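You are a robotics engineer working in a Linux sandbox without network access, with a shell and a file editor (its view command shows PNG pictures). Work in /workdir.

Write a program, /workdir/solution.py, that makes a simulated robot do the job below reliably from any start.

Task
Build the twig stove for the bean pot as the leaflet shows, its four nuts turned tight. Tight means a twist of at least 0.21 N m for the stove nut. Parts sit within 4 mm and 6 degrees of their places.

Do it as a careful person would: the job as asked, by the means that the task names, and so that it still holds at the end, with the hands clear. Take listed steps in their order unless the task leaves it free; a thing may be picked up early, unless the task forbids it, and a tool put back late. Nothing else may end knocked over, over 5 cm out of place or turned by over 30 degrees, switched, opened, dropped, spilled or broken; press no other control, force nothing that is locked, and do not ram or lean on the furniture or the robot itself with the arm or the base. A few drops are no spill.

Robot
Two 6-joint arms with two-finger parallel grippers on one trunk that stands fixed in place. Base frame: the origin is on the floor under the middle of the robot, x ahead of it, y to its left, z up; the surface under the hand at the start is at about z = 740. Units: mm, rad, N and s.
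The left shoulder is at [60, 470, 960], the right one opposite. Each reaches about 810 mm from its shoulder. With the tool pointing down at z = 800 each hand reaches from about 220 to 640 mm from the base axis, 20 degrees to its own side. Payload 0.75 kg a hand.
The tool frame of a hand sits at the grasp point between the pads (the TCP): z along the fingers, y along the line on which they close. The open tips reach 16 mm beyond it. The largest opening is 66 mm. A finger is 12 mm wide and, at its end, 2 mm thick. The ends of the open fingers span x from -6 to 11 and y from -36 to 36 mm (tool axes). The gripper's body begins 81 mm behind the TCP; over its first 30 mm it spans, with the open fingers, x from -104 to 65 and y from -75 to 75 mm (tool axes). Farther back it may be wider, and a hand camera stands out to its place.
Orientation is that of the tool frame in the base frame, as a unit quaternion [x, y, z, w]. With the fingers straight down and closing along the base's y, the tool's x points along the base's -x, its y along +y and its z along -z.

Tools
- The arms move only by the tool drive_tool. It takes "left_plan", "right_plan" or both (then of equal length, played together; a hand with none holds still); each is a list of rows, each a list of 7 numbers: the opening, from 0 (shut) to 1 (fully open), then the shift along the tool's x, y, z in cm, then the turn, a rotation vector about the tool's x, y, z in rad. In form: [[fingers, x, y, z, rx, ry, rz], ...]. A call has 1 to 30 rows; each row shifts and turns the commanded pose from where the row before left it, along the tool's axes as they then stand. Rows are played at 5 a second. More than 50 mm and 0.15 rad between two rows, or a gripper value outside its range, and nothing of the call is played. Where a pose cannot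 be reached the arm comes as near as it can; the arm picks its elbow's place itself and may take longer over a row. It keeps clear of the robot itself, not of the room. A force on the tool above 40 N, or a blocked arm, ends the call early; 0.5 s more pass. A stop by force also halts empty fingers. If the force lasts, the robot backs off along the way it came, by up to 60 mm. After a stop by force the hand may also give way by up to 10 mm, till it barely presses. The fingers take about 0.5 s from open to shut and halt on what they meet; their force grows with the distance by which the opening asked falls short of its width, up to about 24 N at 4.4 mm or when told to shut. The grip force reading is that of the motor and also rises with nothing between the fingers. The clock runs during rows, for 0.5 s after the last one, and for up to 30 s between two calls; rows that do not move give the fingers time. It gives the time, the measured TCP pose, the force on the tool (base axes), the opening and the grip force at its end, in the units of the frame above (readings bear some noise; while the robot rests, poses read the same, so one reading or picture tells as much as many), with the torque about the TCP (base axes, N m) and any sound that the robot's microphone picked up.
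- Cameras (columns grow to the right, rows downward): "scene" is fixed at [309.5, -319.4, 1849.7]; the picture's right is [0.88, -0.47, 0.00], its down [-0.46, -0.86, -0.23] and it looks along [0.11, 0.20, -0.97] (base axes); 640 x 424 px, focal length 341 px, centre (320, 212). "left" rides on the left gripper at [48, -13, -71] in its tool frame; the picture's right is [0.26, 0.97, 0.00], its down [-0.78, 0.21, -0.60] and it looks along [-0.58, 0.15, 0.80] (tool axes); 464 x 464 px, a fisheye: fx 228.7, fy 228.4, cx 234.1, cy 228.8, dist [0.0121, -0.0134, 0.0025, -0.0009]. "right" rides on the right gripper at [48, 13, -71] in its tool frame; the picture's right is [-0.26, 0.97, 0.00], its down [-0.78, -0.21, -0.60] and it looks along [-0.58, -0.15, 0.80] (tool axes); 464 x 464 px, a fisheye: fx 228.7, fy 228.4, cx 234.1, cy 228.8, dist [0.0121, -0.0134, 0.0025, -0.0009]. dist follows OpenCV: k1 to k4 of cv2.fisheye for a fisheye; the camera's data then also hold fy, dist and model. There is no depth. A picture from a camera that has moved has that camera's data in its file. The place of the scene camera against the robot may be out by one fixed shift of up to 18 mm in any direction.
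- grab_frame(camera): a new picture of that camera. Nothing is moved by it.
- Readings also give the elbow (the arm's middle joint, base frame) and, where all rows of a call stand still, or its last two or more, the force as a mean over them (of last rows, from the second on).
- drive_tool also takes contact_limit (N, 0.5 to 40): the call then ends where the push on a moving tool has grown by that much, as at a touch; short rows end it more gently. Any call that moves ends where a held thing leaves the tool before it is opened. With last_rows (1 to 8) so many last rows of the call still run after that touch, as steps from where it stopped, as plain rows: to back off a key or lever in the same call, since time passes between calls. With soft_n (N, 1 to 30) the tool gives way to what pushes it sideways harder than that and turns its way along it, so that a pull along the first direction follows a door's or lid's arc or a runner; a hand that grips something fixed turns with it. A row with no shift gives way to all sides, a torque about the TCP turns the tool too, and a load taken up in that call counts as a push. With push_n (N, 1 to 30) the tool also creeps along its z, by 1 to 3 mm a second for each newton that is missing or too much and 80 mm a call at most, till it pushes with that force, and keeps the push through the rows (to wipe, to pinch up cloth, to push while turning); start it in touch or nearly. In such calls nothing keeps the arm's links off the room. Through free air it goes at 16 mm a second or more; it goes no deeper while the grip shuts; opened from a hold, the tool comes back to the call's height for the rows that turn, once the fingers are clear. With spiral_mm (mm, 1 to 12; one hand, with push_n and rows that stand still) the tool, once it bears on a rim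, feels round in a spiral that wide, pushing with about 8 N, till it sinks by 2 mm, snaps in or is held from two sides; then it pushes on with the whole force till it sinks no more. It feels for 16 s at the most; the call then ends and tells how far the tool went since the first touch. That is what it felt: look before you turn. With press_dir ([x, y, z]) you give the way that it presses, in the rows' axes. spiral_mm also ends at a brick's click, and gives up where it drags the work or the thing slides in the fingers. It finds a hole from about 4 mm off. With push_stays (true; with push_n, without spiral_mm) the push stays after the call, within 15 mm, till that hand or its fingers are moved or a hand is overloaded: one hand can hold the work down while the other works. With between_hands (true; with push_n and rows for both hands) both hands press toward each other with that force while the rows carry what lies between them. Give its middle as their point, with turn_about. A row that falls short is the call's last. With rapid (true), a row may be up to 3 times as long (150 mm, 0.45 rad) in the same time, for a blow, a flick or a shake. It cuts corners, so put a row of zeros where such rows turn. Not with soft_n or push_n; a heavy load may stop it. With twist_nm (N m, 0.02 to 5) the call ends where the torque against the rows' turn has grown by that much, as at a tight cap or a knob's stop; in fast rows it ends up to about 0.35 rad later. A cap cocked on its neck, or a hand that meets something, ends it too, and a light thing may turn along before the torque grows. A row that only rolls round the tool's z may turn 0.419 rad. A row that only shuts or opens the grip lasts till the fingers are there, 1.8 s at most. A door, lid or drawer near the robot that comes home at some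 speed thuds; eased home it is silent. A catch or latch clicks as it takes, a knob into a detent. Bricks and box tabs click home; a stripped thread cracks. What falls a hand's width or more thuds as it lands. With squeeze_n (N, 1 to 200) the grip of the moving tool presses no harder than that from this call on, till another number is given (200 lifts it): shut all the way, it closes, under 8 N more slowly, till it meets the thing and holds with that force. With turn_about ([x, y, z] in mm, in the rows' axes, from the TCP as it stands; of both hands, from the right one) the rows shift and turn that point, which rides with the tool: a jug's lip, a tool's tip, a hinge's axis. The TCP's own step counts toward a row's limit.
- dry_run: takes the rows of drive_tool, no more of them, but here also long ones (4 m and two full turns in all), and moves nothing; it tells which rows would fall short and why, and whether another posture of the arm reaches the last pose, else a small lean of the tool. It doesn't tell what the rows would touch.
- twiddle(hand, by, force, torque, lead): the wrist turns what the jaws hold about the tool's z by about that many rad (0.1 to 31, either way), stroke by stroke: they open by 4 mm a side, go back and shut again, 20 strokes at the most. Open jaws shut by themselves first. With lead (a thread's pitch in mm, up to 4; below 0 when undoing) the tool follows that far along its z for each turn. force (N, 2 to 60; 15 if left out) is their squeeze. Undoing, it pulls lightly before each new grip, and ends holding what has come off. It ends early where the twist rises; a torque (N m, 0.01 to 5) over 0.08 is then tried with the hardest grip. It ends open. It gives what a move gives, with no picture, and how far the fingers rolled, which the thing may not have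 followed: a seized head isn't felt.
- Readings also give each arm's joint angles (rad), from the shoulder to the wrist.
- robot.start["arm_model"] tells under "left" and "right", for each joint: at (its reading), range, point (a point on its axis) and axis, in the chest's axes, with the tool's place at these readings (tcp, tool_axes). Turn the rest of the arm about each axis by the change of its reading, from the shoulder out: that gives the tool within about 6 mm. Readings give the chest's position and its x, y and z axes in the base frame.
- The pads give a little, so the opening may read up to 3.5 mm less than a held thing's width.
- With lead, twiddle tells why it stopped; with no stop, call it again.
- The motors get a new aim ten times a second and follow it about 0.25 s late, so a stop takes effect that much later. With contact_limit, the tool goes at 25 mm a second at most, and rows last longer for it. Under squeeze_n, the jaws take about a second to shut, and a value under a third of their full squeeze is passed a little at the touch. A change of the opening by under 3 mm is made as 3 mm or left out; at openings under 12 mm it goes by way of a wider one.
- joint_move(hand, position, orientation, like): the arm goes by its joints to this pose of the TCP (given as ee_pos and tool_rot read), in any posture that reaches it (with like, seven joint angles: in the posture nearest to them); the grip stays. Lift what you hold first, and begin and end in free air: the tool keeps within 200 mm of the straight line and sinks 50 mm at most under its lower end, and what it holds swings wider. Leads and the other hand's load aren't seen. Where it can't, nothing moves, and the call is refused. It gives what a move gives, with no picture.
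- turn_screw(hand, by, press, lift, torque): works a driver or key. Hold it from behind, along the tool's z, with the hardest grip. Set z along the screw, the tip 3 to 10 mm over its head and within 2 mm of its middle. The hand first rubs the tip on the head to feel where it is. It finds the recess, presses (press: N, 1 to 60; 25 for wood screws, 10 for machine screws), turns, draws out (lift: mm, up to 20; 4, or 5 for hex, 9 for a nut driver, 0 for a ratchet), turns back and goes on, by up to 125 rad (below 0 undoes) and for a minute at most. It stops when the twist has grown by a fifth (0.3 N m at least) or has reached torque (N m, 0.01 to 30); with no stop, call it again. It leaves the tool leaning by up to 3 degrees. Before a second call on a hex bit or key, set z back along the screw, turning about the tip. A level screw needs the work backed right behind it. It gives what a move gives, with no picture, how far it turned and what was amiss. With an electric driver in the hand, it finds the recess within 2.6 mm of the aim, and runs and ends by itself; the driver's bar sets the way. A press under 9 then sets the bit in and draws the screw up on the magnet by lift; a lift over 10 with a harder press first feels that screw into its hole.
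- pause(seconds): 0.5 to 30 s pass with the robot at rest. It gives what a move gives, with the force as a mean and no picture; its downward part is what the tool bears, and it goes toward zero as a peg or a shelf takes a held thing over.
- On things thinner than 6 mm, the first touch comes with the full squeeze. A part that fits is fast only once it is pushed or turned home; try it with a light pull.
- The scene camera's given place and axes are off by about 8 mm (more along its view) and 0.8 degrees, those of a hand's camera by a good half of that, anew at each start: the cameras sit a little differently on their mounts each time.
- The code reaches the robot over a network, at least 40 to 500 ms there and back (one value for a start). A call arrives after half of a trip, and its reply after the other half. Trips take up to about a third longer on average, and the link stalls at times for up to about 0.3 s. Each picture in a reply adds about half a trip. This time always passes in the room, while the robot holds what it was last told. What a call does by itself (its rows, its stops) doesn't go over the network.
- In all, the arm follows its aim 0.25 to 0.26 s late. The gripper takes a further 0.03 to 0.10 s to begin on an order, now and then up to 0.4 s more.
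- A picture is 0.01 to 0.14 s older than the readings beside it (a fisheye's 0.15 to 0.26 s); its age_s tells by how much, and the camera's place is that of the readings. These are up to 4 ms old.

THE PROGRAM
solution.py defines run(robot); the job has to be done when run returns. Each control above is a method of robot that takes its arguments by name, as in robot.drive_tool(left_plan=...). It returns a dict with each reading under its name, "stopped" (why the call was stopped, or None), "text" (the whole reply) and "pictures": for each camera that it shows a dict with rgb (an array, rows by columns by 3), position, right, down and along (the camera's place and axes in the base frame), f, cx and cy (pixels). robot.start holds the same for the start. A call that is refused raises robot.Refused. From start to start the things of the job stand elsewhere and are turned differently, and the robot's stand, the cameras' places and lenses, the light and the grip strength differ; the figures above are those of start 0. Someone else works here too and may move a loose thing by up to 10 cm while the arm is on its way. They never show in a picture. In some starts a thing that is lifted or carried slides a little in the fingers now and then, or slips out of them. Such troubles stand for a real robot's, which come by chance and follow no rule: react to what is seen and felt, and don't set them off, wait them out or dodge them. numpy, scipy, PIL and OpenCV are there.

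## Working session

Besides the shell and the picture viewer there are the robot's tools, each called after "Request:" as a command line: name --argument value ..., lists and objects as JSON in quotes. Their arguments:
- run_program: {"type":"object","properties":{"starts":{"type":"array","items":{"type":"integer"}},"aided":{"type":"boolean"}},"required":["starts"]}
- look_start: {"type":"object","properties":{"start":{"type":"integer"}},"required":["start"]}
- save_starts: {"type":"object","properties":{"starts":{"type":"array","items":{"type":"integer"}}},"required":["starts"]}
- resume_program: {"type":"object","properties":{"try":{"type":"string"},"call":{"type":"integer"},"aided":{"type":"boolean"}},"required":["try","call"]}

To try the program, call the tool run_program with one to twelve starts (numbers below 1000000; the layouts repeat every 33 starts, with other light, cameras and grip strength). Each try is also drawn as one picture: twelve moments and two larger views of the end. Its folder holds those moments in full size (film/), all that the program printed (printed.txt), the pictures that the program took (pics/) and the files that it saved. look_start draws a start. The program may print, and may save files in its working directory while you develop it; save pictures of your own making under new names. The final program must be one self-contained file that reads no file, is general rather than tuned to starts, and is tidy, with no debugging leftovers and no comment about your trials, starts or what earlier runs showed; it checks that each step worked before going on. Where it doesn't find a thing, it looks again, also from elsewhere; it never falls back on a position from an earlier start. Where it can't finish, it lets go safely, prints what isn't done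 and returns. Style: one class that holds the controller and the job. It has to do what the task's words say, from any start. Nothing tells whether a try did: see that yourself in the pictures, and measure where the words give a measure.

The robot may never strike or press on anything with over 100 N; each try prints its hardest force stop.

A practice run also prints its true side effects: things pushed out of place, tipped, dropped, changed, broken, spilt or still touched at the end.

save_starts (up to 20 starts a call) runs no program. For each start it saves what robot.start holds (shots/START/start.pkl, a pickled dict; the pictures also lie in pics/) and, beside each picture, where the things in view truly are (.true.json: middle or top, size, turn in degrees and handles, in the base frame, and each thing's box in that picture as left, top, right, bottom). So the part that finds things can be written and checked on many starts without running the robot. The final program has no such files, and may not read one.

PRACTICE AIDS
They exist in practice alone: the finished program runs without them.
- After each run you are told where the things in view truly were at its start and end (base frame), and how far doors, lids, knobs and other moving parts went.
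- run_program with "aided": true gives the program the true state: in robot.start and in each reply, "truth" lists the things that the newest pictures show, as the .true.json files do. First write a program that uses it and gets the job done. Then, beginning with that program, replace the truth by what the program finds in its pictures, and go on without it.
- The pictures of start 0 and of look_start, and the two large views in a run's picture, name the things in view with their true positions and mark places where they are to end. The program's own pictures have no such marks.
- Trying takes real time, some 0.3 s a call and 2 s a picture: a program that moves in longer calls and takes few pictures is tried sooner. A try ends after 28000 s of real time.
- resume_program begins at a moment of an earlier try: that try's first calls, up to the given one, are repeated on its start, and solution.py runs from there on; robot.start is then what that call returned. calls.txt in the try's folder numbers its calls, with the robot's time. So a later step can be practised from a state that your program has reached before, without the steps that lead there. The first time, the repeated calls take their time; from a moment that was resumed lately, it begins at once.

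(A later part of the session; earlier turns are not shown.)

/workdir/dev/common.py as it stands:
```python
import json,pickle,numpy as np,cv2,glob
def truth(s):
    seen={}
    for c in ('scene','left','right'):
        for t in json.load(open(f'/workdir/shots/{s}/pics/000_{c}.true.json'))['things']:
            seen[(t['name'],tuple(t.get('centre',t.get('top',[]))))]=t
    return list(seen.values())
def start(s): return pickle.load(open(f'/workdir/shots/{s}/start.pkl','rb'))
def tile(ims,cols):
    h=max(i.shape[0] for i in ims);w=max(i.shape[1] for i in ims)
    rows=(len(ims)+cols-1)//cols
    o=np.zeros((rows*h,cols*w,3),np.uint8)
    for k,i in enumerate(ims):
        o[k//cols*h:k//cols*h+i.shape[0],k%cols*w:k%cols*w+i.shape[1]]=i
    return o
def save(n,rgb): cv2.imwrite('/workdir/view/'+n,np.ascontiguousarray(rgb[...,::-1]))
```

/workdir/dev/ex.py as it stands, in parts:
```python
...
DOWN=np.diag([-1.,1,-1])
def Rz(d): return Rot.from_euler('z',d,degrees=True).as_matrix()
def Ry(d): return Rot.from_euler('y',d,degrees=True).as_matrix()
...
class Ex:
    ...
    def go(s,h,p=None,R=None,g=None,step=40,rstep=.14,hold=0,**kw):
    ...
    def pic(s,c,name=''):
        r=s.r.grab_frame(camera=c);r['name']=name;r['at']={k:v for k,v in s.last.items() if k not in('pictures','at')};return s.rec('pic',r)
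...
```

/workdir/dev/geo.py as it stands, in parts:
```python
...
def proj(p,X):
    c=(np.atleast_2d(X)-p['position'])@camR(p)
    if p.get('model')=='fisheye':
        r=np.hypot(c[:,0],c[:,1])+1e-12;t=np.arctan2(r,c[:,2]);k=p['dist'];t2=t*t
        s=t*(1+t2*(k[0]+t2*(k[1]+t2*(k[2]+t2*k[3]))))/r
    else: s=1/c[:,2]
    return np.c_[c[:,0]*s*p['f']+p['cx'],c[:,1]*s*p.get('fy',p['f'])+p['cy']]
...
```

Request:
run_program --starts '[6]' --aided true

```text
start 6: the program ran to its end; ended at 29 s after 27 calls; force stops 0; side effects: none; picture: runs/005_start6/film.png
truly, at the start (base frame, mm): stove base middle [419.0, -108.0, 821.0], turned -90.0 degrees; ash pan middle [477.0, 57.0, 763.0], turned -90.0 degrees; fire grate middle [352.0, 57.0, 766.0], turned -90.0 degrees; fire brick middle [462.0, -238.0, 795.0], turned 0.0 degrees; fire brick middle [462.0, -286.0, 795.0], turned 0.0 degrees; fire brick middle [462.0, -334.0, 795.0], turned 0.0 degrees; stove wall middle [457.0, -501.0, 801.0], turned 0.0 degrees; stove wall middle [457.0, -461.0, 801.0], turned 0.0 degrees; stove wall middle [457.0, -421.0, 801.0], turned 0.0 degrees; stove front middle [457.0, -381.0, 801.0], turned 0.0 degrees; stove top middle [442.0, 220.0, 771.0], turned -90.0 degrees; pot rest middle [554.0, -431.0, 762.0], turned -107.0 degrees; pot rest middle [328.0, -413.0, 774.0], turned 90.0 degrees; pot rest middle [267.0, -376.0, 774.0], turned 169.0 degrees; pot rest middle [209.0, -325.0, 762.0], turned -47.0 degrees; twig bar middle [347.0, -548.0, 758.0], turned -9.0 degrees
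truly, at the end (base frame, mm): stove base middle [419.0, -108.0, 821.0], turned -90.0 degrees; ash pan middle [477.0, 57.0, 763.0], turned -90.0 degrees; fire grate middle [352.0, 57.0, 766.0], turned -90.0 degrees; fire brick middle [462.0, -238.0, 795.0], turned 0.0 degrees; fire brick middle [462.0, -286.0, 795.0], turned 0.0 degrees; fire brick middle [462.0, -334.0, 795.0], turned 0.0 degrees; stove wall middle [457.0, -501.0, 801.0], turned 0.0 degrees; stove wall middle [457.0, -461.0, 801.0], turned 0.0 degrees; stove wall middle [457.0, -421.0, 801.0], turned 0.0 degrees; stove front middle [457.0, -381.0, 801.0], turned 0.0 degrees; stove top middle [442.0, 220.0, 771.0], turned -90.0 degrees; pot rest middle [554.0, -431.0, 762.0], turned -107.0 degrees; pot rest middle [328.0, -413.0, 774.0], turned 90.0 degrees; pot rest middle [267.0, -376.0, 774.0], turned 169.0 degrees; pot rest middle [209.0, -325.0, 762.0], turned -47.0 degrees; twig bar middle [347.0, -548.0, 758.0], turned -9.0 degrees
t=2.0 left cmd [ 400.  200. 1050.] err [ 3.5  0.1 -8. ] [-0.11  0.57  0.35] F [9.1, -6.7, 1.2] w 66.0 0.1 
t=4.9 left cmd [693.48 340.41 995.65] err [-3.08  2.39 -5.45] [-0.99  1.11  0.05] F [-12.7, 2.4, -1.6] w 66.0 0.1 
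t=6.8 left cmd [694.68 243.62 988.58] err [-0.48 -0.42  0.12] [-0.86  0.4   0.08] F [-2.2, 0.2, 2.7] w 66.0 0.1 
t=8.7 left cmd [698.42 147.55 980.07] err [-3.02 -0.25 -3.27] [-0.38  1.17 -0.1 ] F [-11.8, 4.9, -0.3] w 66.0 0.0 
t=10.6 left cmd [704.    55.85 970.37] err [-2.9  -1.35 -1.27] [-0.27  0.88 -0.03] F [-15.0, 9.6, -1.0] w 66.0 0.1 
t=12.3 left cmd [667.59  50.67 906.46] err [ -0.89  -1.77 -19.26] [ 0.4   1.48 -0.13] F [15.8, -11.5, -3.5] w 66.0 0.1 
t=14.2 left cmd [671.26 137.73 922.04] err [-0.86  0.47  1.06] [-0.61  0.49  0.3 ] F [-15.0, 8.7, -1.4] w 66.0 0.1 
t=16.2 left cmd [661.04 238.11 922.04] err [ -2.14   0.79 -19.34] [-0.27  1.98  0.02] F [14.5, -5.5, -2.0] w 66.0 0.1 
t=18.1 left cmd [651.27 337.66 922.04] err [ -2.97  -1.06 -18.24] [-0.59  2.1   0.21] F [13.1, -1.6, -1.2] w 66.0 0.0 
t=19.8 left cmd [614.05 335.3  857.09] err [ -4.55  -1.3  -14.39] [-0.76  1.61  0.13] F [10.5, -2.8, -3.8] w 66.0 0.1 
t=21.7 left cmd [624.   235.96 857.09] err [-3.8  -2.66  0.81] [-0.74  0.53  0.17] F [-4.1, 1.6, 1.9] w 66.0 0.0 
t=23.7 left cmd [634.4  135.66 857.09] err [-3.3  -2.86  1.81] [-0.4   0.26 -0.07] F [-11.6, 7.0, 1.0] w 66.0 0.1 
t=25.6 left cmd [634.93  45.93 851.34] err [-2.43 -2.03  1.86] [-0.2   0.79 -0.08] F [-12.9, 8.8, 1.8] w 66.0 0.2 
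t=28.3 left cmd [ 400.  200. 1050.] err [ 4.3 -2.3 -5.5] [-0.46  0.34 -0.34] F [8.0, -7.3, 2.1] w 66.0 0.2
```

```bash
cd /workdir/dev; cat >> common.py <<'E'
def log(run):
    return pickle.load(open(glob.glob(f'/workdir/runs/{run:03d}_*/log.pkl')[0],'rb'))
def pics(run):
    o=[]
    for n,r in log(run):
        if n=='pic':
            for c,p in r['pictures'].items(): p=dict(p);p['cam']=c;p['name']=r.get('name');p['at']=r.get('at');p['truth']=r.get('truth');o.append(p)
    return o
def up(i,f=2): return cv2.resize(i,None,fx=f,fy=f,interpolation=cv2.INTER_CUBIC)
np.set_printoptions(precision=2,suppress=True,linewidth=200)
E
python3 -c "
from common import *
from geo import *
P=pics(5)
u=np.array([.08,-.997,0]);v=np.array([.498,.04,.866]);o=np.array([610,380,742.])
ab=[(a,b) for b in (230,145,70) for a in ((55,160,265,365) if b!=145 else (365,265,160,55))]
ims={}
for p,(a,b) in zip(P,ab):
    g=np.linspace(-90,90,480);A,B=np.meshgrid(g+a,b-g)
    uv=proj(p,o+A.reshape(-1,1)*u+B.reshape(-1,1)*v).reshape(480,480,2).astype('f4')
    ims[(-b,a)]=cv2.remap(p['rgb'],uv,None,cv2.INTER_CUBIC)
save('a.png',tile([ims[k] for k in sorted(ims)],4))
"
```

```text
(no output)
```

View /workdir/view/a.png

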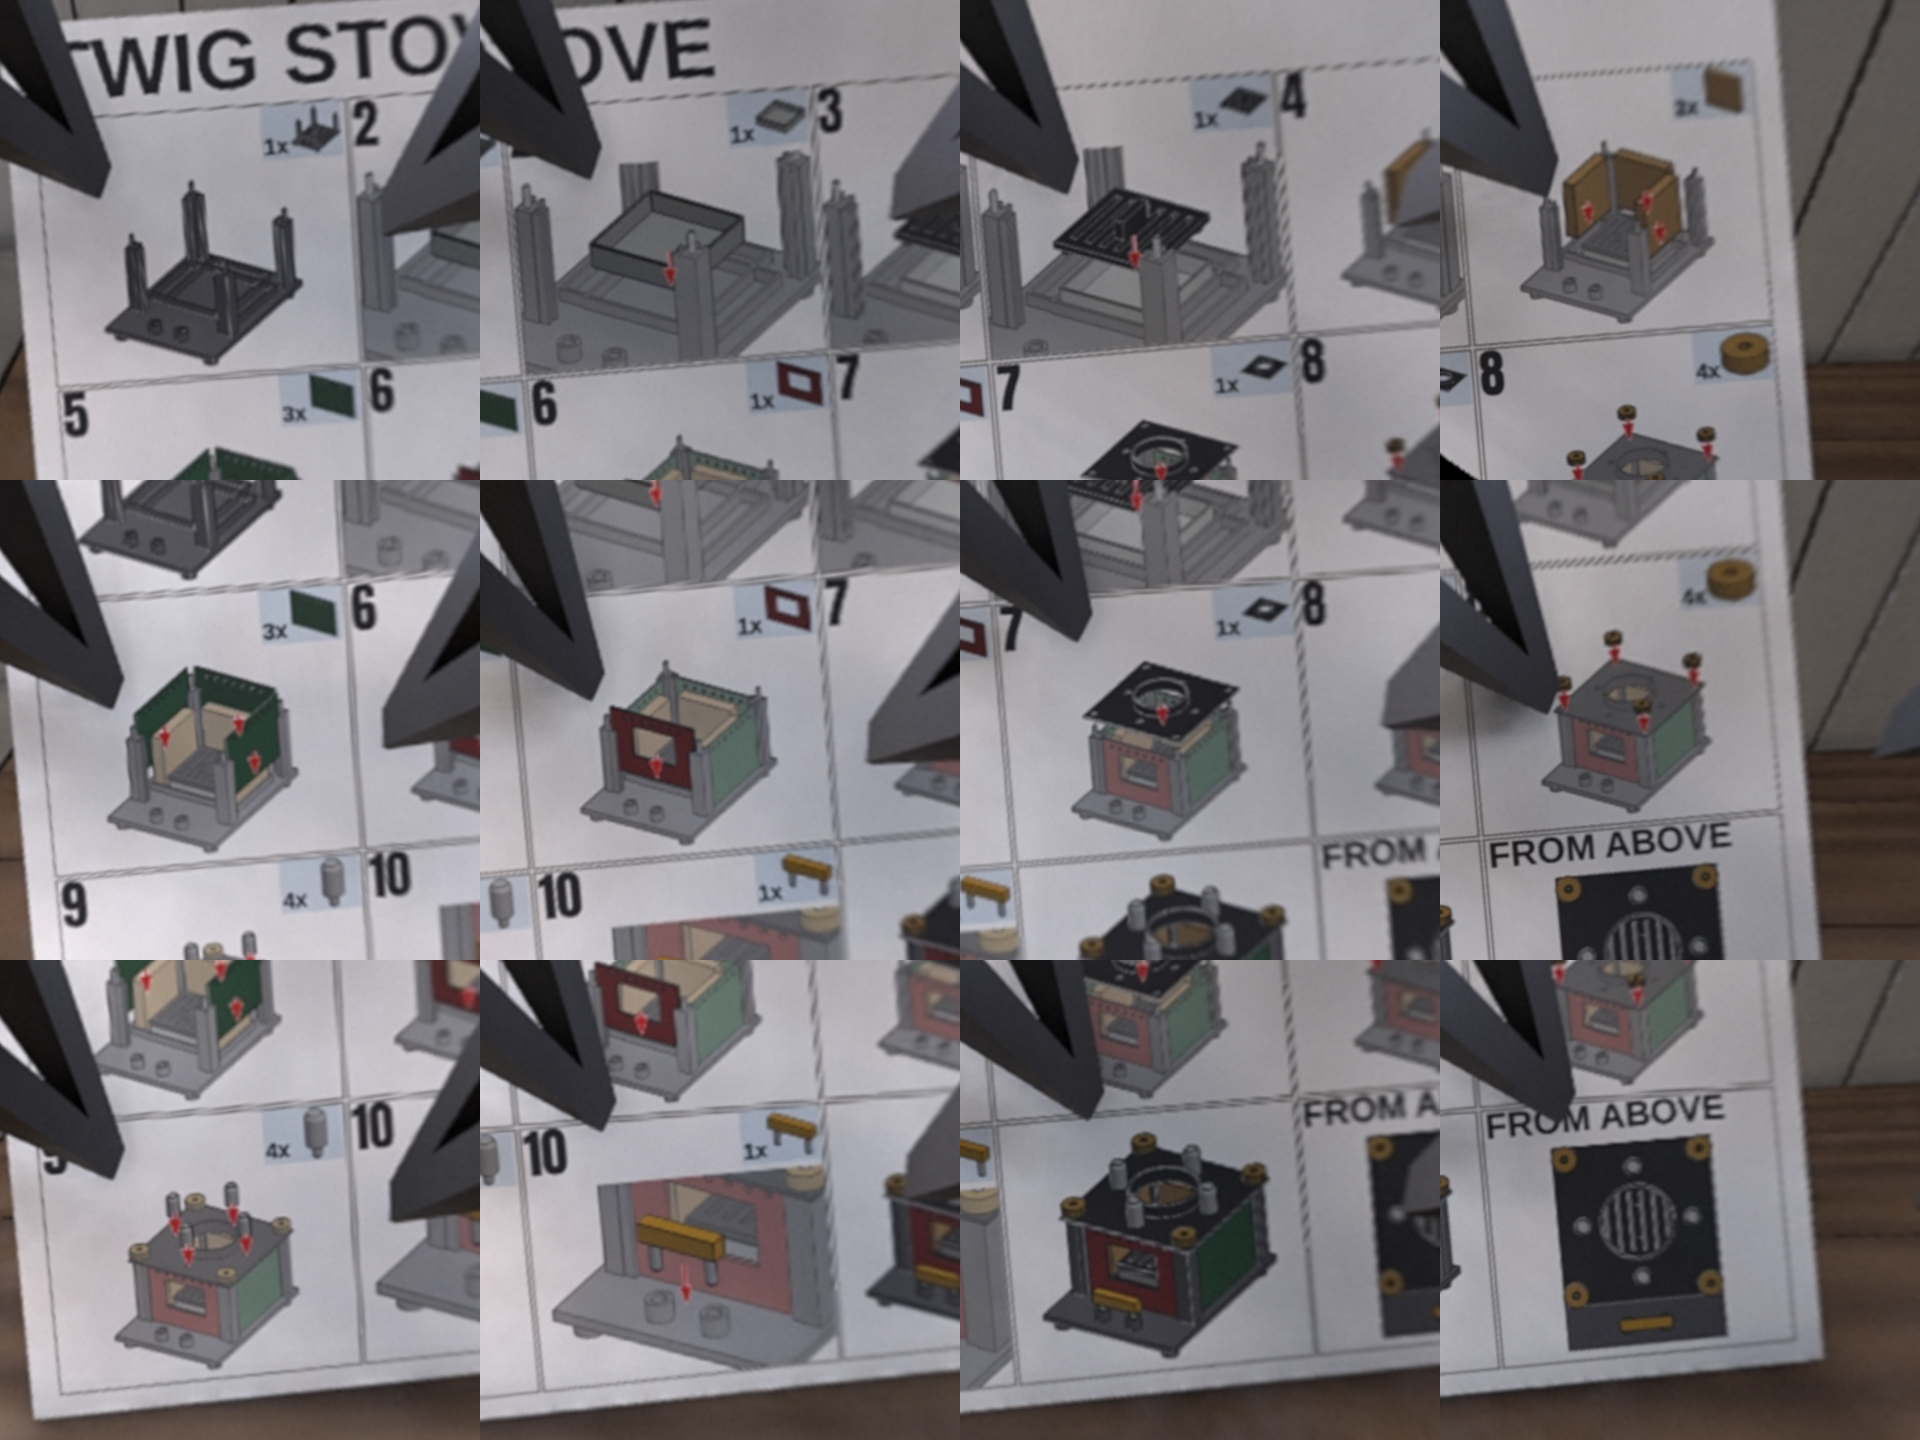

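```bash
cd /workdir/dev; cp ../view/a.png ../view/leaflet.png; python3 -c "
from common import *
save('a.png',tile([start(s)['pictures']['right']['rgb'][:330] for s in (2,3,4,5,6,8,10,11,12,15,18,19,21,22,27,28)],4))
for s in range(12):
    for c in ('left','right'):
        d=start(s);p=d['pictures'][c]
        from geo import *
        R=Rot.from_quat(d[c+'_tool_rot']).as_matrix()
        print(s,c,R.T@(p['position']-d[c+'_ee_pos']),R.T@p['along'],p['f'],p['fy'],p['cx'],p['cy'],p['dist']*100,p['age_s'])
"
```

```text
0 left [ 49.28 -13.54 -71.93] [-0.58  0.15  0.8 ] 228.7 228.4 234.1 228.8 [ 1.21 -1.34  0.25 -0.09] 0.239
0 right [ 47.3   13.03 -70.32] [-0.58 -0.15  0.8 ] 228.7 228.4 234.1 228.8 [ 1.21 -1.34  0.25 -0.09] 0.231
1 left [ 48.8  -11.18 -71.73] [-0.58  0.16  0.8 ] 228.7 228.4 234.1 228.8 [ 1.21 -1.34  0.25 -0.09] 0.181
1 right [ 47.81  12.2  -70.4 ] [-0.58 -0.15  0.8 ] 228.7 228.4 234.1 228.8 [ 1.21 -1.34  0.25 -0.09] 0.166
2 left [ 48.16 -14.19 -71.73] [-0.58  0.15  0.8 ] 228.7 228.4 234.1 228.8 [ 1.21 -1.34  0.25 -0.09] 0.23
2 right [ 47.89  13.14 -70.78] [-0.58 -0.15  0.8 ] 228.7 228.4 234.1 228.8 [ 1.21 -1.34  0.25 -0.09] 0.223
3 left [ 44.62 -11.3  -68.52] [-0.58  0.15  0.8 ] 228.7 228.4 234.1 228.8 [ 1.21 -1.34  0.25 -0.09] 0.229
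3 right [ 48.69  12.68 -70.5 ] [-0.58 -0.15  0.8 ] 228.7 228.4 234.1 228.8 [ 1.21 -1.34  0.25 -0.09] 0.16
4 left [ 49.28 -11.85 -71.6 ] [-0.58  0.15  0.8 ] 228.7 228.4 234.1 228.8 [ 1.21 -1.34  0.25 -0.09] 0.243
4 right [ 48.12  12.21 -70.48] [-0.58 -0.15  0.8 ] 228.7 228.4 234.1 228.8 [ 1.21 -1.34  0.25 -0.09] 0.215
5 left [ 48.15 -11.44 -71.71] [-0.58  0.15  0.8 ] 228.7 228.4 234.1 228.8 [ 1.21 -1.34  0.25 -0.09] 0.225
5 right [ 48.16  12.15 -70.16] [-0.58 -0.15  0.8 ] 228.7 228.4 234.1 228.8 [ 1.21 -1.34  0.25 -0.09] 0.171
6 left [ 47.91 -10.94 -71.7 ] [-0.58  0.15  0.8 ] 228.7 228.4 234.1 228.8 [ 1.21 -1.34  0.25 -0.09] 0.171
6 right [ 48.08  12.13 -70.22] [-0.58 -0.15  0.8 ] 228.7 228.4 234.1 228.8 [ 1.21 -1.34  0.25 -0.09] 0.232
7 left [ 47.96 -14.33 -71.9 ] [-0.58  0.15  0.8 ] 228.7 228.4 234.1 228.8 [ 1.21 -1.34  0.25 -0.09] 0.219
7 right [ 47.81  13.44 -70.48] [-0.58 -0.15  0.8 ] 228.7 228.4 234.1 228.8 [ 1.21 -1.34  0.25 -0.09] 0.232
8 left [ 48.07 -10.94 -71.81] [-0.57  0.15  0.8 ] 228.7 228.4 234.1 228.8 [ 1.21 -1.34  0.25 -0.09] 0.203
8 right [ 48.18  12.19 -70.45] [-0.58 -0.15  0.8 ] 228.7 228.4 234.1 228.8 [ 1.21 -1.34  0.25 -0.09] 0.189
9 left [ 46.9  -11.63 -71.72] [-0.58  0.15  0.8 ] 228.7 228.4 234.1 228.8 [ 1.21 -1.34  0.25 -0.09] 0.193
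9 right [ 48.76  12.58 -70.39] [-0.58 -0.15  0.8 ] 228.7 228.4 234.1 228.8 [ 1.21 -1.34  0.25 -0.09] 0.247
10 left [ 46.54 -13.27 -71.73] [-0.58  0.15  0.8 ] 228.7 228.4 234.1 228.8 [ 1.21 -1.34  0.25 -0.09] 0.205
10 right [ 48.66  13.07 -70.3 ] [-0.58 -0.15  0.8 ] 228.7 228.4 234.1 228.8 [ 1.21 -1.34  0.25 -0.09] 0.158
11 left [ 47.43 -14.28 -71.53] [-0.58  0.15  0.8 ] 228.7 228.4 234.1 228.8 [ 1.21 -1.34  0.25 -0.09] 0.222
11 right [ 48.02  13.55 -70.36] [-0.58 -0.15  0.8 ] 228.7 228.4 234.1 228.8 [ 1.21 -1.34  0.25 -0.09] 0.206
```

View /workdir/view/a.png

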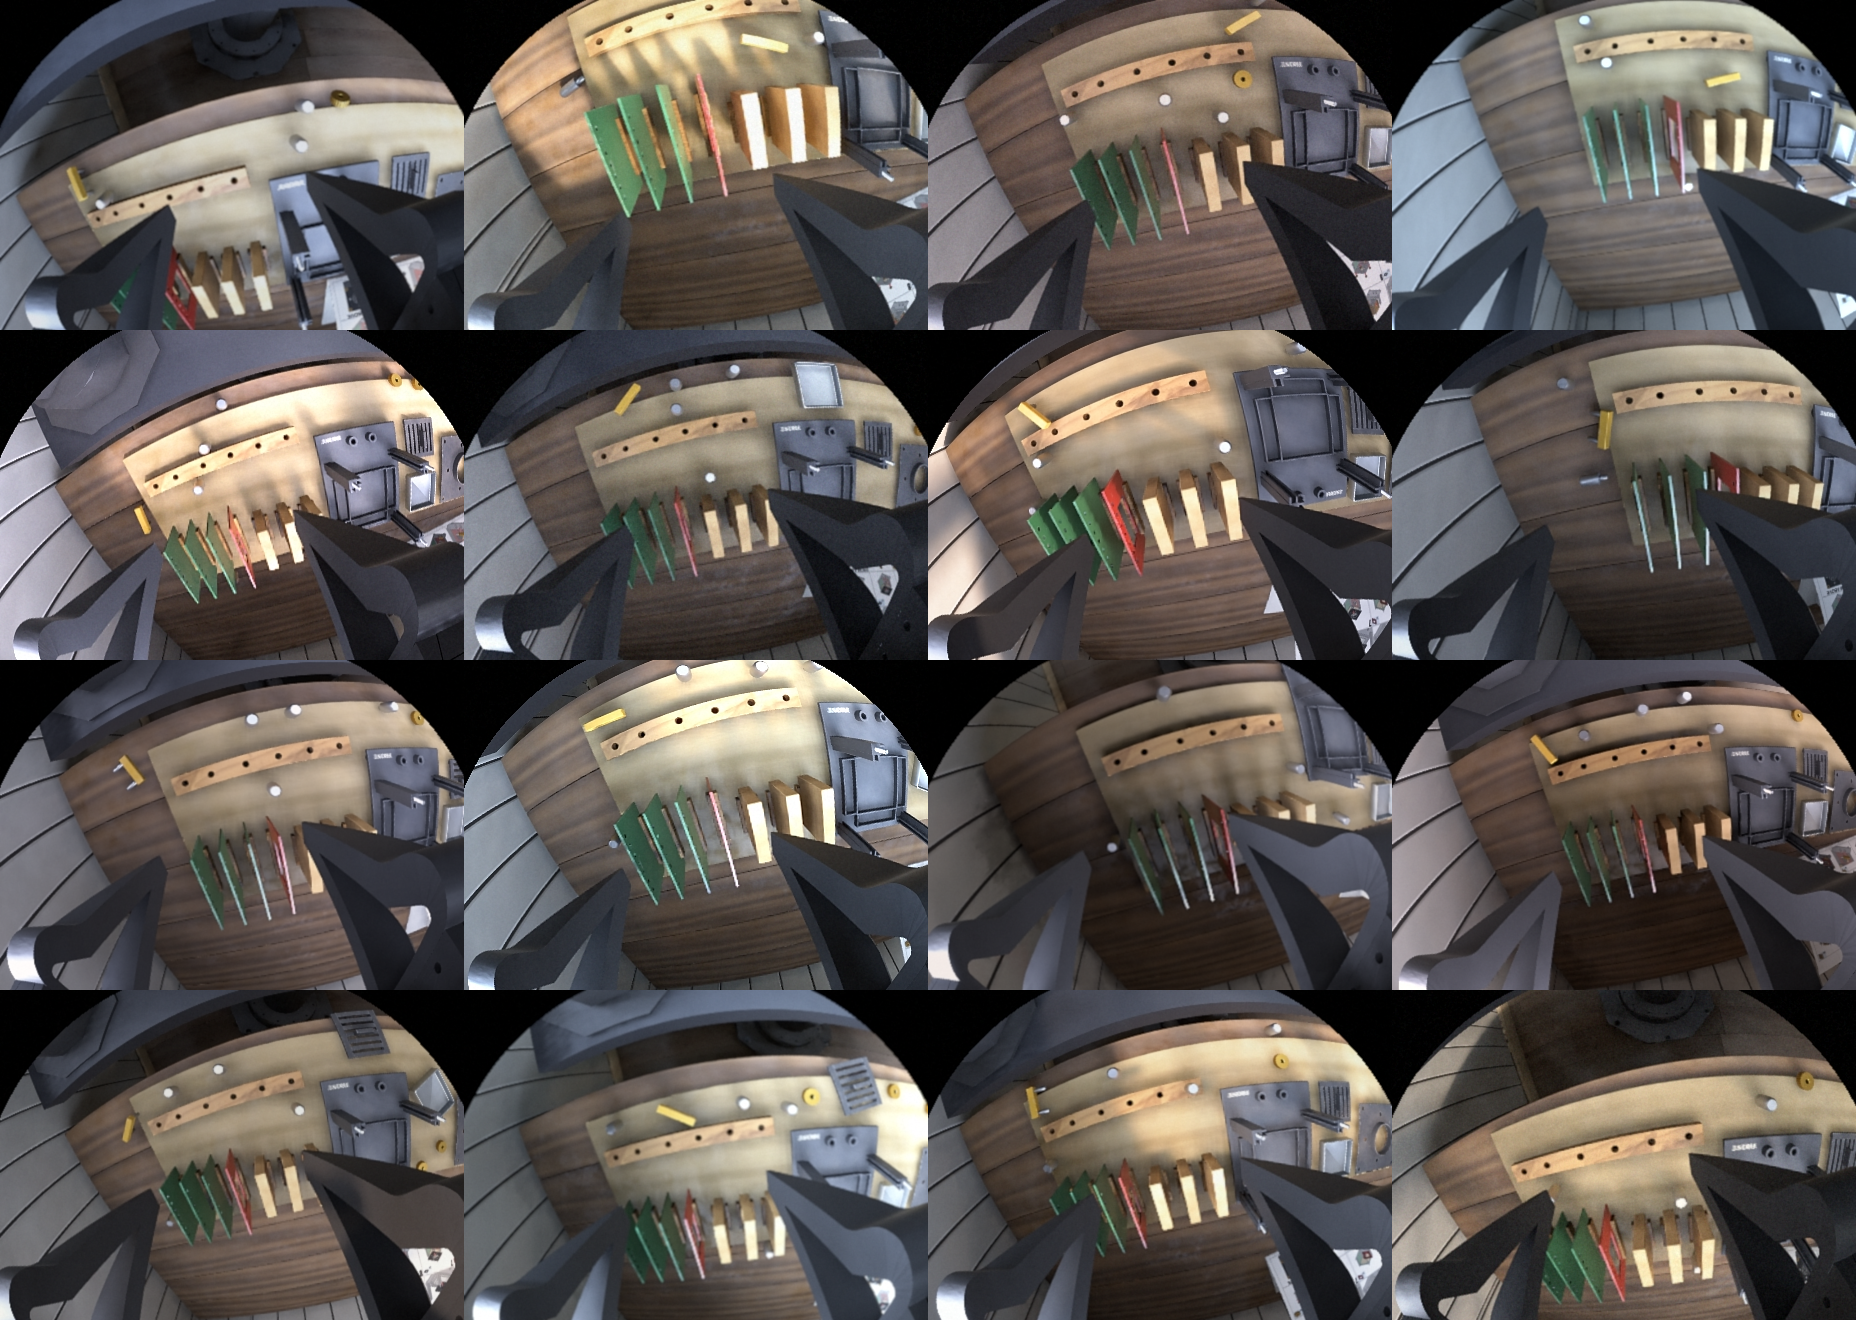

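```bash
cd /workdir; cat >> dev/ex.py <<'E'
SH={'left':np.array([60,470,960.]),'right':np.array([60,-470,960.])}
SG={'left':np.array([-1,1,1,-1,1,-1.]),'right':np.ones(6)}
def rz(a): return Rz(np.degrees(a))
def ry(a): return Ry(np.degrees(a))
def qof(r,h): return np.array(r[h+'_joint angles'])[[0,1,3,4,5,6]]*SG[h]
def fk(h,q):
    A=rz(q[0])@ry(q[1]);B=A@ry(q[2]);R=B@rz(q[3])@ry(q[4])@rz(q[5])
    return SH[h]+A@[59.55,0,300]+B@[0,0,300]+R[:,2]*199.8,R
def ik(h,p,R):
    w=np.array(p)-R[:,2]*199.8-SH[h];az=np.arctan2(w[1],w[0]);r=np.hypot(w[0],w[1]);d=np.linalg.norm(w)
    L=np.hypot(59.55,300);o=np.arctan2(59.55,300)
    c=(d*d-L*L-300**2)/(600*L)
    if c>1: return None
    e=np.arccos(c);a=np.arctan2(r,w[2])-np.arctan2(300*np.sin(e),L+300*c)
    M=(rz(az)@ry(a+e)).T@R
    return np.array([az,a-o,e+o,np.arctan2(M[1,2],M[0,2]),np.arccos(np.clip(M[2,2],-1,1)),np.arctan2(M[2,1],-M[2,0])])
def ok(h,p,R):
    q=ik(h,p,R)
    return q is not None and q[2]>.35 and q[1]<1.2 and q[4]<2.18 and abs(q[5])<3 and abs(q[3])<3
TC={'left':np.array([48,-13,-71.]),'right':np.array([48,13,-71.])}
def view(e,h,T,dist,az=0,tilt=0,roll=0,name='',zmin=0):
    """camera looks at T; tool leans by tilt toward azimuth az; roll = yaw of the tool"""
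    R=Rz(az)@Ry(-tilt)@Rz(roll-az)@DOWN
    d=R@np.array([-.25,-.06*np.sign(TC[h][1]),.966])
    p=np.array(T)-d*dist-R@TC[h]
    while p[2]<zmin: p-=d
    if not ok(h,p,R): print('no reach',T,az,tilt,roll);return
    e.go(h,p,R,hold=2);t=time.time();e.pic(h,name)
E
cat > solution.py <<'E'
import sys,os
sys.path.insert(0,'/workdir/dev')
from ex import *
def run(robot):
    e=Ex(robot)
    try:
        e.go('left',[300,330,1050])
        C=np.array([442.5,-108,770])
        h='right'
        for roll in (0,45,90,135,180,90,0,-45,-90,0):
            view(e,h,C+[0,0,0],240,45,5,roll,'base',zmin=935)
        for az,tilt in((0,25),(45,30),(90,25),(90,50),(45,55),(0,50)):
            view(e,h,C+[0,0,30],220,az,tilt,az,'base',zmin=930)
        for dx,dy,roll in((-74,-74,0),(-74,-74,90),(-74,-74,180),(-74,-74,90),(74,-74,0),(74,-74,-90),(-74,74,0)):
            view(e,h,C+[dx,dy,100],100,45,3,roll,'post',zmin=928)
        e.go(h,C+[0,0,160],DOWN)
        for roll in (0,90):
            e.go(h,C+[0,0,160],Rz(roll)@DOWN)
            e.go(h,C+[0,0,85],hold=2);e.pic(h,'in')
            e.go(h,C+[0,0,160])
        e.go(h,None,DOWN)
        view(e,h,C+[-110,0,0],130,0,20,0,'apron',zmin=850)
        e.go(h,[330,-250,950],DOWN)
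        for T in([462,-286,790],[457,-440,790]):
            for az,tilt in((0,0),(0,40),(90,20)):
                view(e,h,T,170,az,tilt,az,'rack',zmin=900)
        view(e,h,[457,-381,800],170,-60,35,-90,'front',zmin=940)
        e.go(h,[300,-400,950],DOWN)
        view(e,h,[300,-395,770],130,0,0,0,'rest',zmin=840)
        view(e,h,[300,-395,770],130,70,45,70,'rest',zmin=840)
        view(e,h,[347,-548,760],130,-30,30,-60,'bar',zmin=840)
        e.go(h,[300,-400,950],DOWN)
        e.pic('scene')
    finally: e.save()
E
```

```text
(no output)
```

Request:
run_program --starts '[6]' --aided true

```text
start 6: the program ran to its end; ended at 115 s after 83 calls; force stops 4, the hardest at 95 N; side effects: none; picture: runs/006_start6/film.png
truly, at the start (base frame, mm): stove base middle [419.0, -108.0, 821.0], turned -90.0 degrees; ash pan middle [477.0, 57.0, 763.0], turned -90.0 degrees; fire grate middle [352.0, 57.0, 766.0], turned -90.0 degrees; fire brick middle [462.0, -238.0, 795.0], turned 0.0 degrees; fire brick middle [462.0, -286.0, 795.0], turned 0.0 degrees; fire brick middle [462.0, -334.0, 795.0], turned 0.0 degrees; stove wall middle [457.0, -501.0, 801.0], turned 0.0 degrees; stove wall middle [457.0, -461.0, 801.0], turned 0.0 degrees; stove wall middle [457.0, -421.0, 801.0], turned 0.0 degrees; stove front middle [457.0, -381.0, 801.0], turned 0.0 degrees; stove top middle [442.0, 220.0, 771.0], turned -90.0 degrees; pot rest middle [554.0, -431.0, 762.0], turned -107.0 degrees; pot rest middle [328.0, -413.0, 774.0], turned 90.0 degrees; pot rest middle [267.0, -376.0, 774.0], turned 169.0 degrees; pot rest middle [209.0, -325.0, 762.0], turned -47.0 degrees; twig bar middle [347.0, -548.0, 758.0], turned -9.0 degrees
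truly, at the end (base frame, mm): stove base middle [424.0, -98.0, 821.0], turned -89.0 degrees; ash pan middle [477.0, 57.0, 763.0], turned -90.0 degrees; fire grate middle [352.0, 57.0, 766.0], turned -90.0 degrees; fire brick middle [462.0, -238.0, 795.0], turned 0.0 degrees; fire brick middle [462.0, -286.0, 795.0], turned 0.0 degrees; fire brick middle [462.0, -334.0, 795.0], turned 0.0 degrees; stove wall middle [457.0, -501.0, 801.0], turned 0.0 degrees; stove wall middle [457.0, -461.0, 801.0], turned 0.0 degrees; stove wall middle [457.0, -421.0, 801.0], turned 0.0 degrees; stove front middle [463.0, -380.0, 801.0], turned 0.0 degrees; stove top middle [442.0, 220.0, 771.0], turned -90.0 degrees; pot rest middle [554.0, -431.0, 762.0], turned -107.0 degrees; pot rest middle [328.0, -413.0, 774.0], turned 90.0 degrees; pot rest middle [266.0, -347.0, 762.0], turned -178.0 degrees; pot rest middle [209.0, -325.0, 762.0], turned -47.0 degrees; twig bar middle [347.0, -548.0, 758.0], turned -9.0 degrees
 are from after the stop); the commanded pose is now the measured one
t=65.8 right cmd [ 442.5 -108.   930. ] err [-15.1 -93.6 -51.8] [-55.16 -50.31 153.84] F [3.1, -7.4, -2.7] w 65.7 0.1 
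t=67.0 right cmd [ 442.5 -108.   855. ] err [ 13.6 -91.4   4.7] [-56.3  -48.55 153.53] F [6.9, 2.8, -3.1] w 65.7 0.1 stopped in row 3 (right hand): the force on the tool passed its limit at 40 N (the readings are from after the stop); the commanded pose is now the measured one
t=68.1 right cmd [ 442.5 -108.   930. ] err [ 11.6 -88.5 -66.3] [-1.57  0.57  0.96] F [4.2, -8.4, -5.7] w 65.3 0.1 
t=71.8 right cmd [ 442.5 -108.   930. ] err [  8.9 -78.4 -54.7] [0.46 0.23 0.69] F [-6.7, -4.4, -1.2] w 66.0 0.1 
t=73.7 right cmd [ 312.   -111.46  850.43] err [  9.7  -79.44 -60.93] [-0.42  0.42  1.09] F [3.8, 6.4, -3.9] w 66.0 0.0 
t=75.8 right cmd [ 330. -250.  950.] err [  8.6 -80.1 -60.7] [0.   0.69 1.26] F [-1.3, 0.2, -4.6] w 66.0 0.1 
t=77.2 right cmd [ 463.   -287.72  900.61] err [-49.7  -59.38 -32.71] [0.57 0.23 1.15] F [8.0, 2.9, 2.0] w 66.0 0.0 stopped in row 4 (right hand): the force on the tool passed its limit at 40 N (the readings are from after the stop); the commanded pose is now the measured one
t=79.7 right cmd [ 356.73 -285.14  900.28] err [-1.43 -0.96 -1.68] [-0.47  0.38 -0.05] F [5.4, 4.1, -1.4] w 66.0 0.0 
t=83.4 right cmd [ 463.3  -326.85  900.04] err [-5.8   0.05  0.66] [-0.22  0.37  0.23] F [-6.9, -1.1, -0.1] w 66.0 0.0 
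t=87.2 right cmd [ 458.   -441.72  900.61] err [-5.    2.02  0.29] [0.   0.34 0.46] F [-6.6, -0.9, -0.6] w 66.0 0.1 
t=89.6 right cmd [ 351.73 -439.14  900.28] err [-2.63 -0.26  1.62] [ 0.08  0.27 -0.22] F [5.6, 1.1, 0.3] w 66.0 0.0 
t=93.5 right cmd [ 458.3  -480.85  900.04] err [-4.3   0.95  1.26] [ 0.28  0.19 -0.62] F [-7.1, 0.9, 0.0] w 66.0 0.2 
t=99.5 right cmd [ 408.95 -275.91  940.56] err [-4.45 -0.49 -0.26] [-0.77  0.21  0.25] F [-5.4, -4.8, 0.3] w 66.0 0.0 
t=102.8 right cmd [ 300. -400.  950.] err [-2.   1.8  0.7] [-0.34  0.23  0.23] F [3.4, 1.3, -0.7] w 66.0 0.0 
t=104.4 right cmd [ 311.5  -399.24  840.04] err [-2.2   0.44  5.66] [ 0.   -0.23  0.23] F [0.1, 0.9, 3.2] w 66.0 0.0 
t=107.9 right cmd [ 281.07 -455.03  840.31] err [-4.47  4.43  2.19] [ 0.25 -0.19 -0.08] F [-3.1, 3.3, 1.9] w 66.0 0.1 
t=111.8 right cmd [ 307.98 -532.06  840.18] err [-10.48  12.66   0.12] [-2.12 -3.49 19.91] F [-2.5, -0.6, -3.2] w 66.0 0.0 
t=114.5 right cmd [ 300. -400.  950.] err [-60.    2.8  -7.8] [-3.11 -4.26 19.12] F [-3.5, -2.2, -2.5] w 66.0 0.0
```

```bash
cd /workdir; head -24 runs/006_start6/printed.txt | cut -c1-170; cd dev; python3 -c "
from common import *
for n,r in log(6)[:30]:
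    for l in r['text'].split('\n'):
        if 'reach' in l or 'posture' in l or 'longer' in l: print(r['time'],l)
P=pics(6)
save('a.png',tile([up(p['rgb'][:340],2) for p in P[:4]],2))
"
```

```text
t=2.4 left cmd [ 300.  330. 1050.] err [ 1.6 -0.5 -3. ] [-0.69 -0.11  0.  ] F [5.9, -3.1, 0.9] w 66.0 0.1 
t=5.1 right cmd [ 418.75 -116.49  935.28] err [-1.15 -1.61 -2.58] [-0.56  0.55  0.11] F [-6.4, -6.6, -0.7] w 66.0 0.1 
t=7.6 right cmd [ 421.2  -126.73  935.77] err [-0.2   0.83 -8.67] [-0.9   0.79 -0.19] F [7.6, 8.0, 0.5] w 66.0 0.0 
t=10.1 right cmd [ 430.5  -131.74  935.06] err [-1.3  -0.06 -4.26] [-0.7   0.54 -0.17] F [-4.8, -3.9, -0.9] w 66.0 0.0 
t=12.6 right cmd [ 440.54 -129.06  935.85] err [-0.84 -0.24 -1.35] [-0.33  0.21  0.18] F [-4.1, -3.0, 1.0] w 66.0 0.0 
t=15.3 right cmd [ 445.52 -119.93  935.75] err [ 0.98 -1.07 -1.55] [-0.44  0.21 -0.01] F [-7.0, -6.4, -1.5] w 66.0 0.2 
t=19.0 right cmd [ 430.5  -131.74  935.06] err [  1.2   -0.16 -10.66] [-1.11  0.77  0.23] F [8.5, 8.4, -0.5] w 66.0 0.0 
t=22.7 right cmd [ 418.75 -116.49  935.28] err [ 0.65 -2.31 -8.28] [-1.01  0.9  -0.  ] F [-2.4, -3.0, -2.9] w 66.0 0.1 
t=25.2 right cmd [ 424.12 -107.64  935.19] err [ 0.28 -1.56 -1.09] [-0.22  0.17  0.18] F [-6.9, -8.3, -0.7] w 66.0 0.0 
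t=27.7 right cmd [ 433.96 -104.99  935.96] err [-1.26  0.19 -0.96] [-0.22  0.2   0.4 ] F [-8.0, -6.8, -1.5] w 66.0 0.0 
t=31.6 right cmd [ 418.75 -116.49  935.28] err [  0.75  -0.01 -11.88] [-1.01  0.79 -0.24] F [7.8, 7.3, -0.5] w 66.0 0.0 
t=33.5 right cmd [ 371.9  -107.38  930.69] err [ 0.9  -0.82 -8.29] [-1.01  0.63 -0.22] F [4.7, 7.5, -1.3] w 66.0 0.1 
t=36.0 right cmd [ 379.44 -169.42  930.45] err [-0.74  0.92 -4.85] [-1.09  0.69  0.11] F [5.5, 5.5, -1.6] w 66.0 0.0 
t=38.5 right cmd [ 441.88 -178.6   930.69] err [-1.78 -0.   -0.29] [-0.35  0.39 -0.25] F [-7.6, -3.8, -1.1] w 66.0 0.0 
t=40.6 right cmd [ 436.06 -314.58  930.26] err [2.24 0.98 1.34] [ 0.01 -0.15 -0.07] F [2.7, 0.4, 0.9] w 66.0 0.0 
t=42.9 right cmd [ 247.12 -289.77  930.28] err [5.28 2.07 2.52] [-0.55 -0.48  1.51] F [4.5, 2.0, 0.8] w 66.0 0.1 
t=44.0 right cmd [ 235.92 -101.56  930.26] err [  15.68 -185.94    2.54] [ 2.04 -4.7  45.78] F [3.1, -0.4, 0.1] w 66.0 0.0 
t=45.2 right cmd [ 380.83 -189.13  928.72] err [-129.03  -98.77    0.18] [ 18.49 -49.66  41.56] F [-3.5, -2.5, -1.8] w 66.0 0.1 
t=47.1 right cmd [ 371.38 -169.39  928.13] err [-123.28 -115.91    0.77] [ 39.7  -31.3   -9.57] F [3.9, 0.6, -1.3] w 66.0 0.0 
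t=48.7 right cmd [ 351.84 -179.2   928.01] err [-105.24 -106.9     1.69] [ 57.97   1.6  -77.47] F [4.0, 2.6, 2.3] w 66.0 0.1 
t=52.4 right cmd [ 371.38 -169.39  928.13] err [-111.38 -131.81   -1.73] [ 58.63   1.55 -77.  ] F [-0.7, 1.5, 2.5] w 66.0 0.0 
t=56.1 right cmd [ 528.83 -189.13  928.72] err [-238.93 -230.37 -100.02] [ 58.93   2.25 -78.05] F [4.1, 6.1, 6.9] w 66.0 0.1 
t=57.5 right cmd [ 509.41 -198.44  928.62] err [-218.41 -223.06 -100.02] [ 35.87 -36.26   1.5 ] F [5.3, 2.1, 1.7] w 66.0 0.0 
t=58.6 right cmd [380.83 -41.13 928.72] err [ -89.53 -380.87 -100.12] [ 59.32   2.91 -80.17] F [3.9, -1.4, 3.8] w 66.0 0.0 
```

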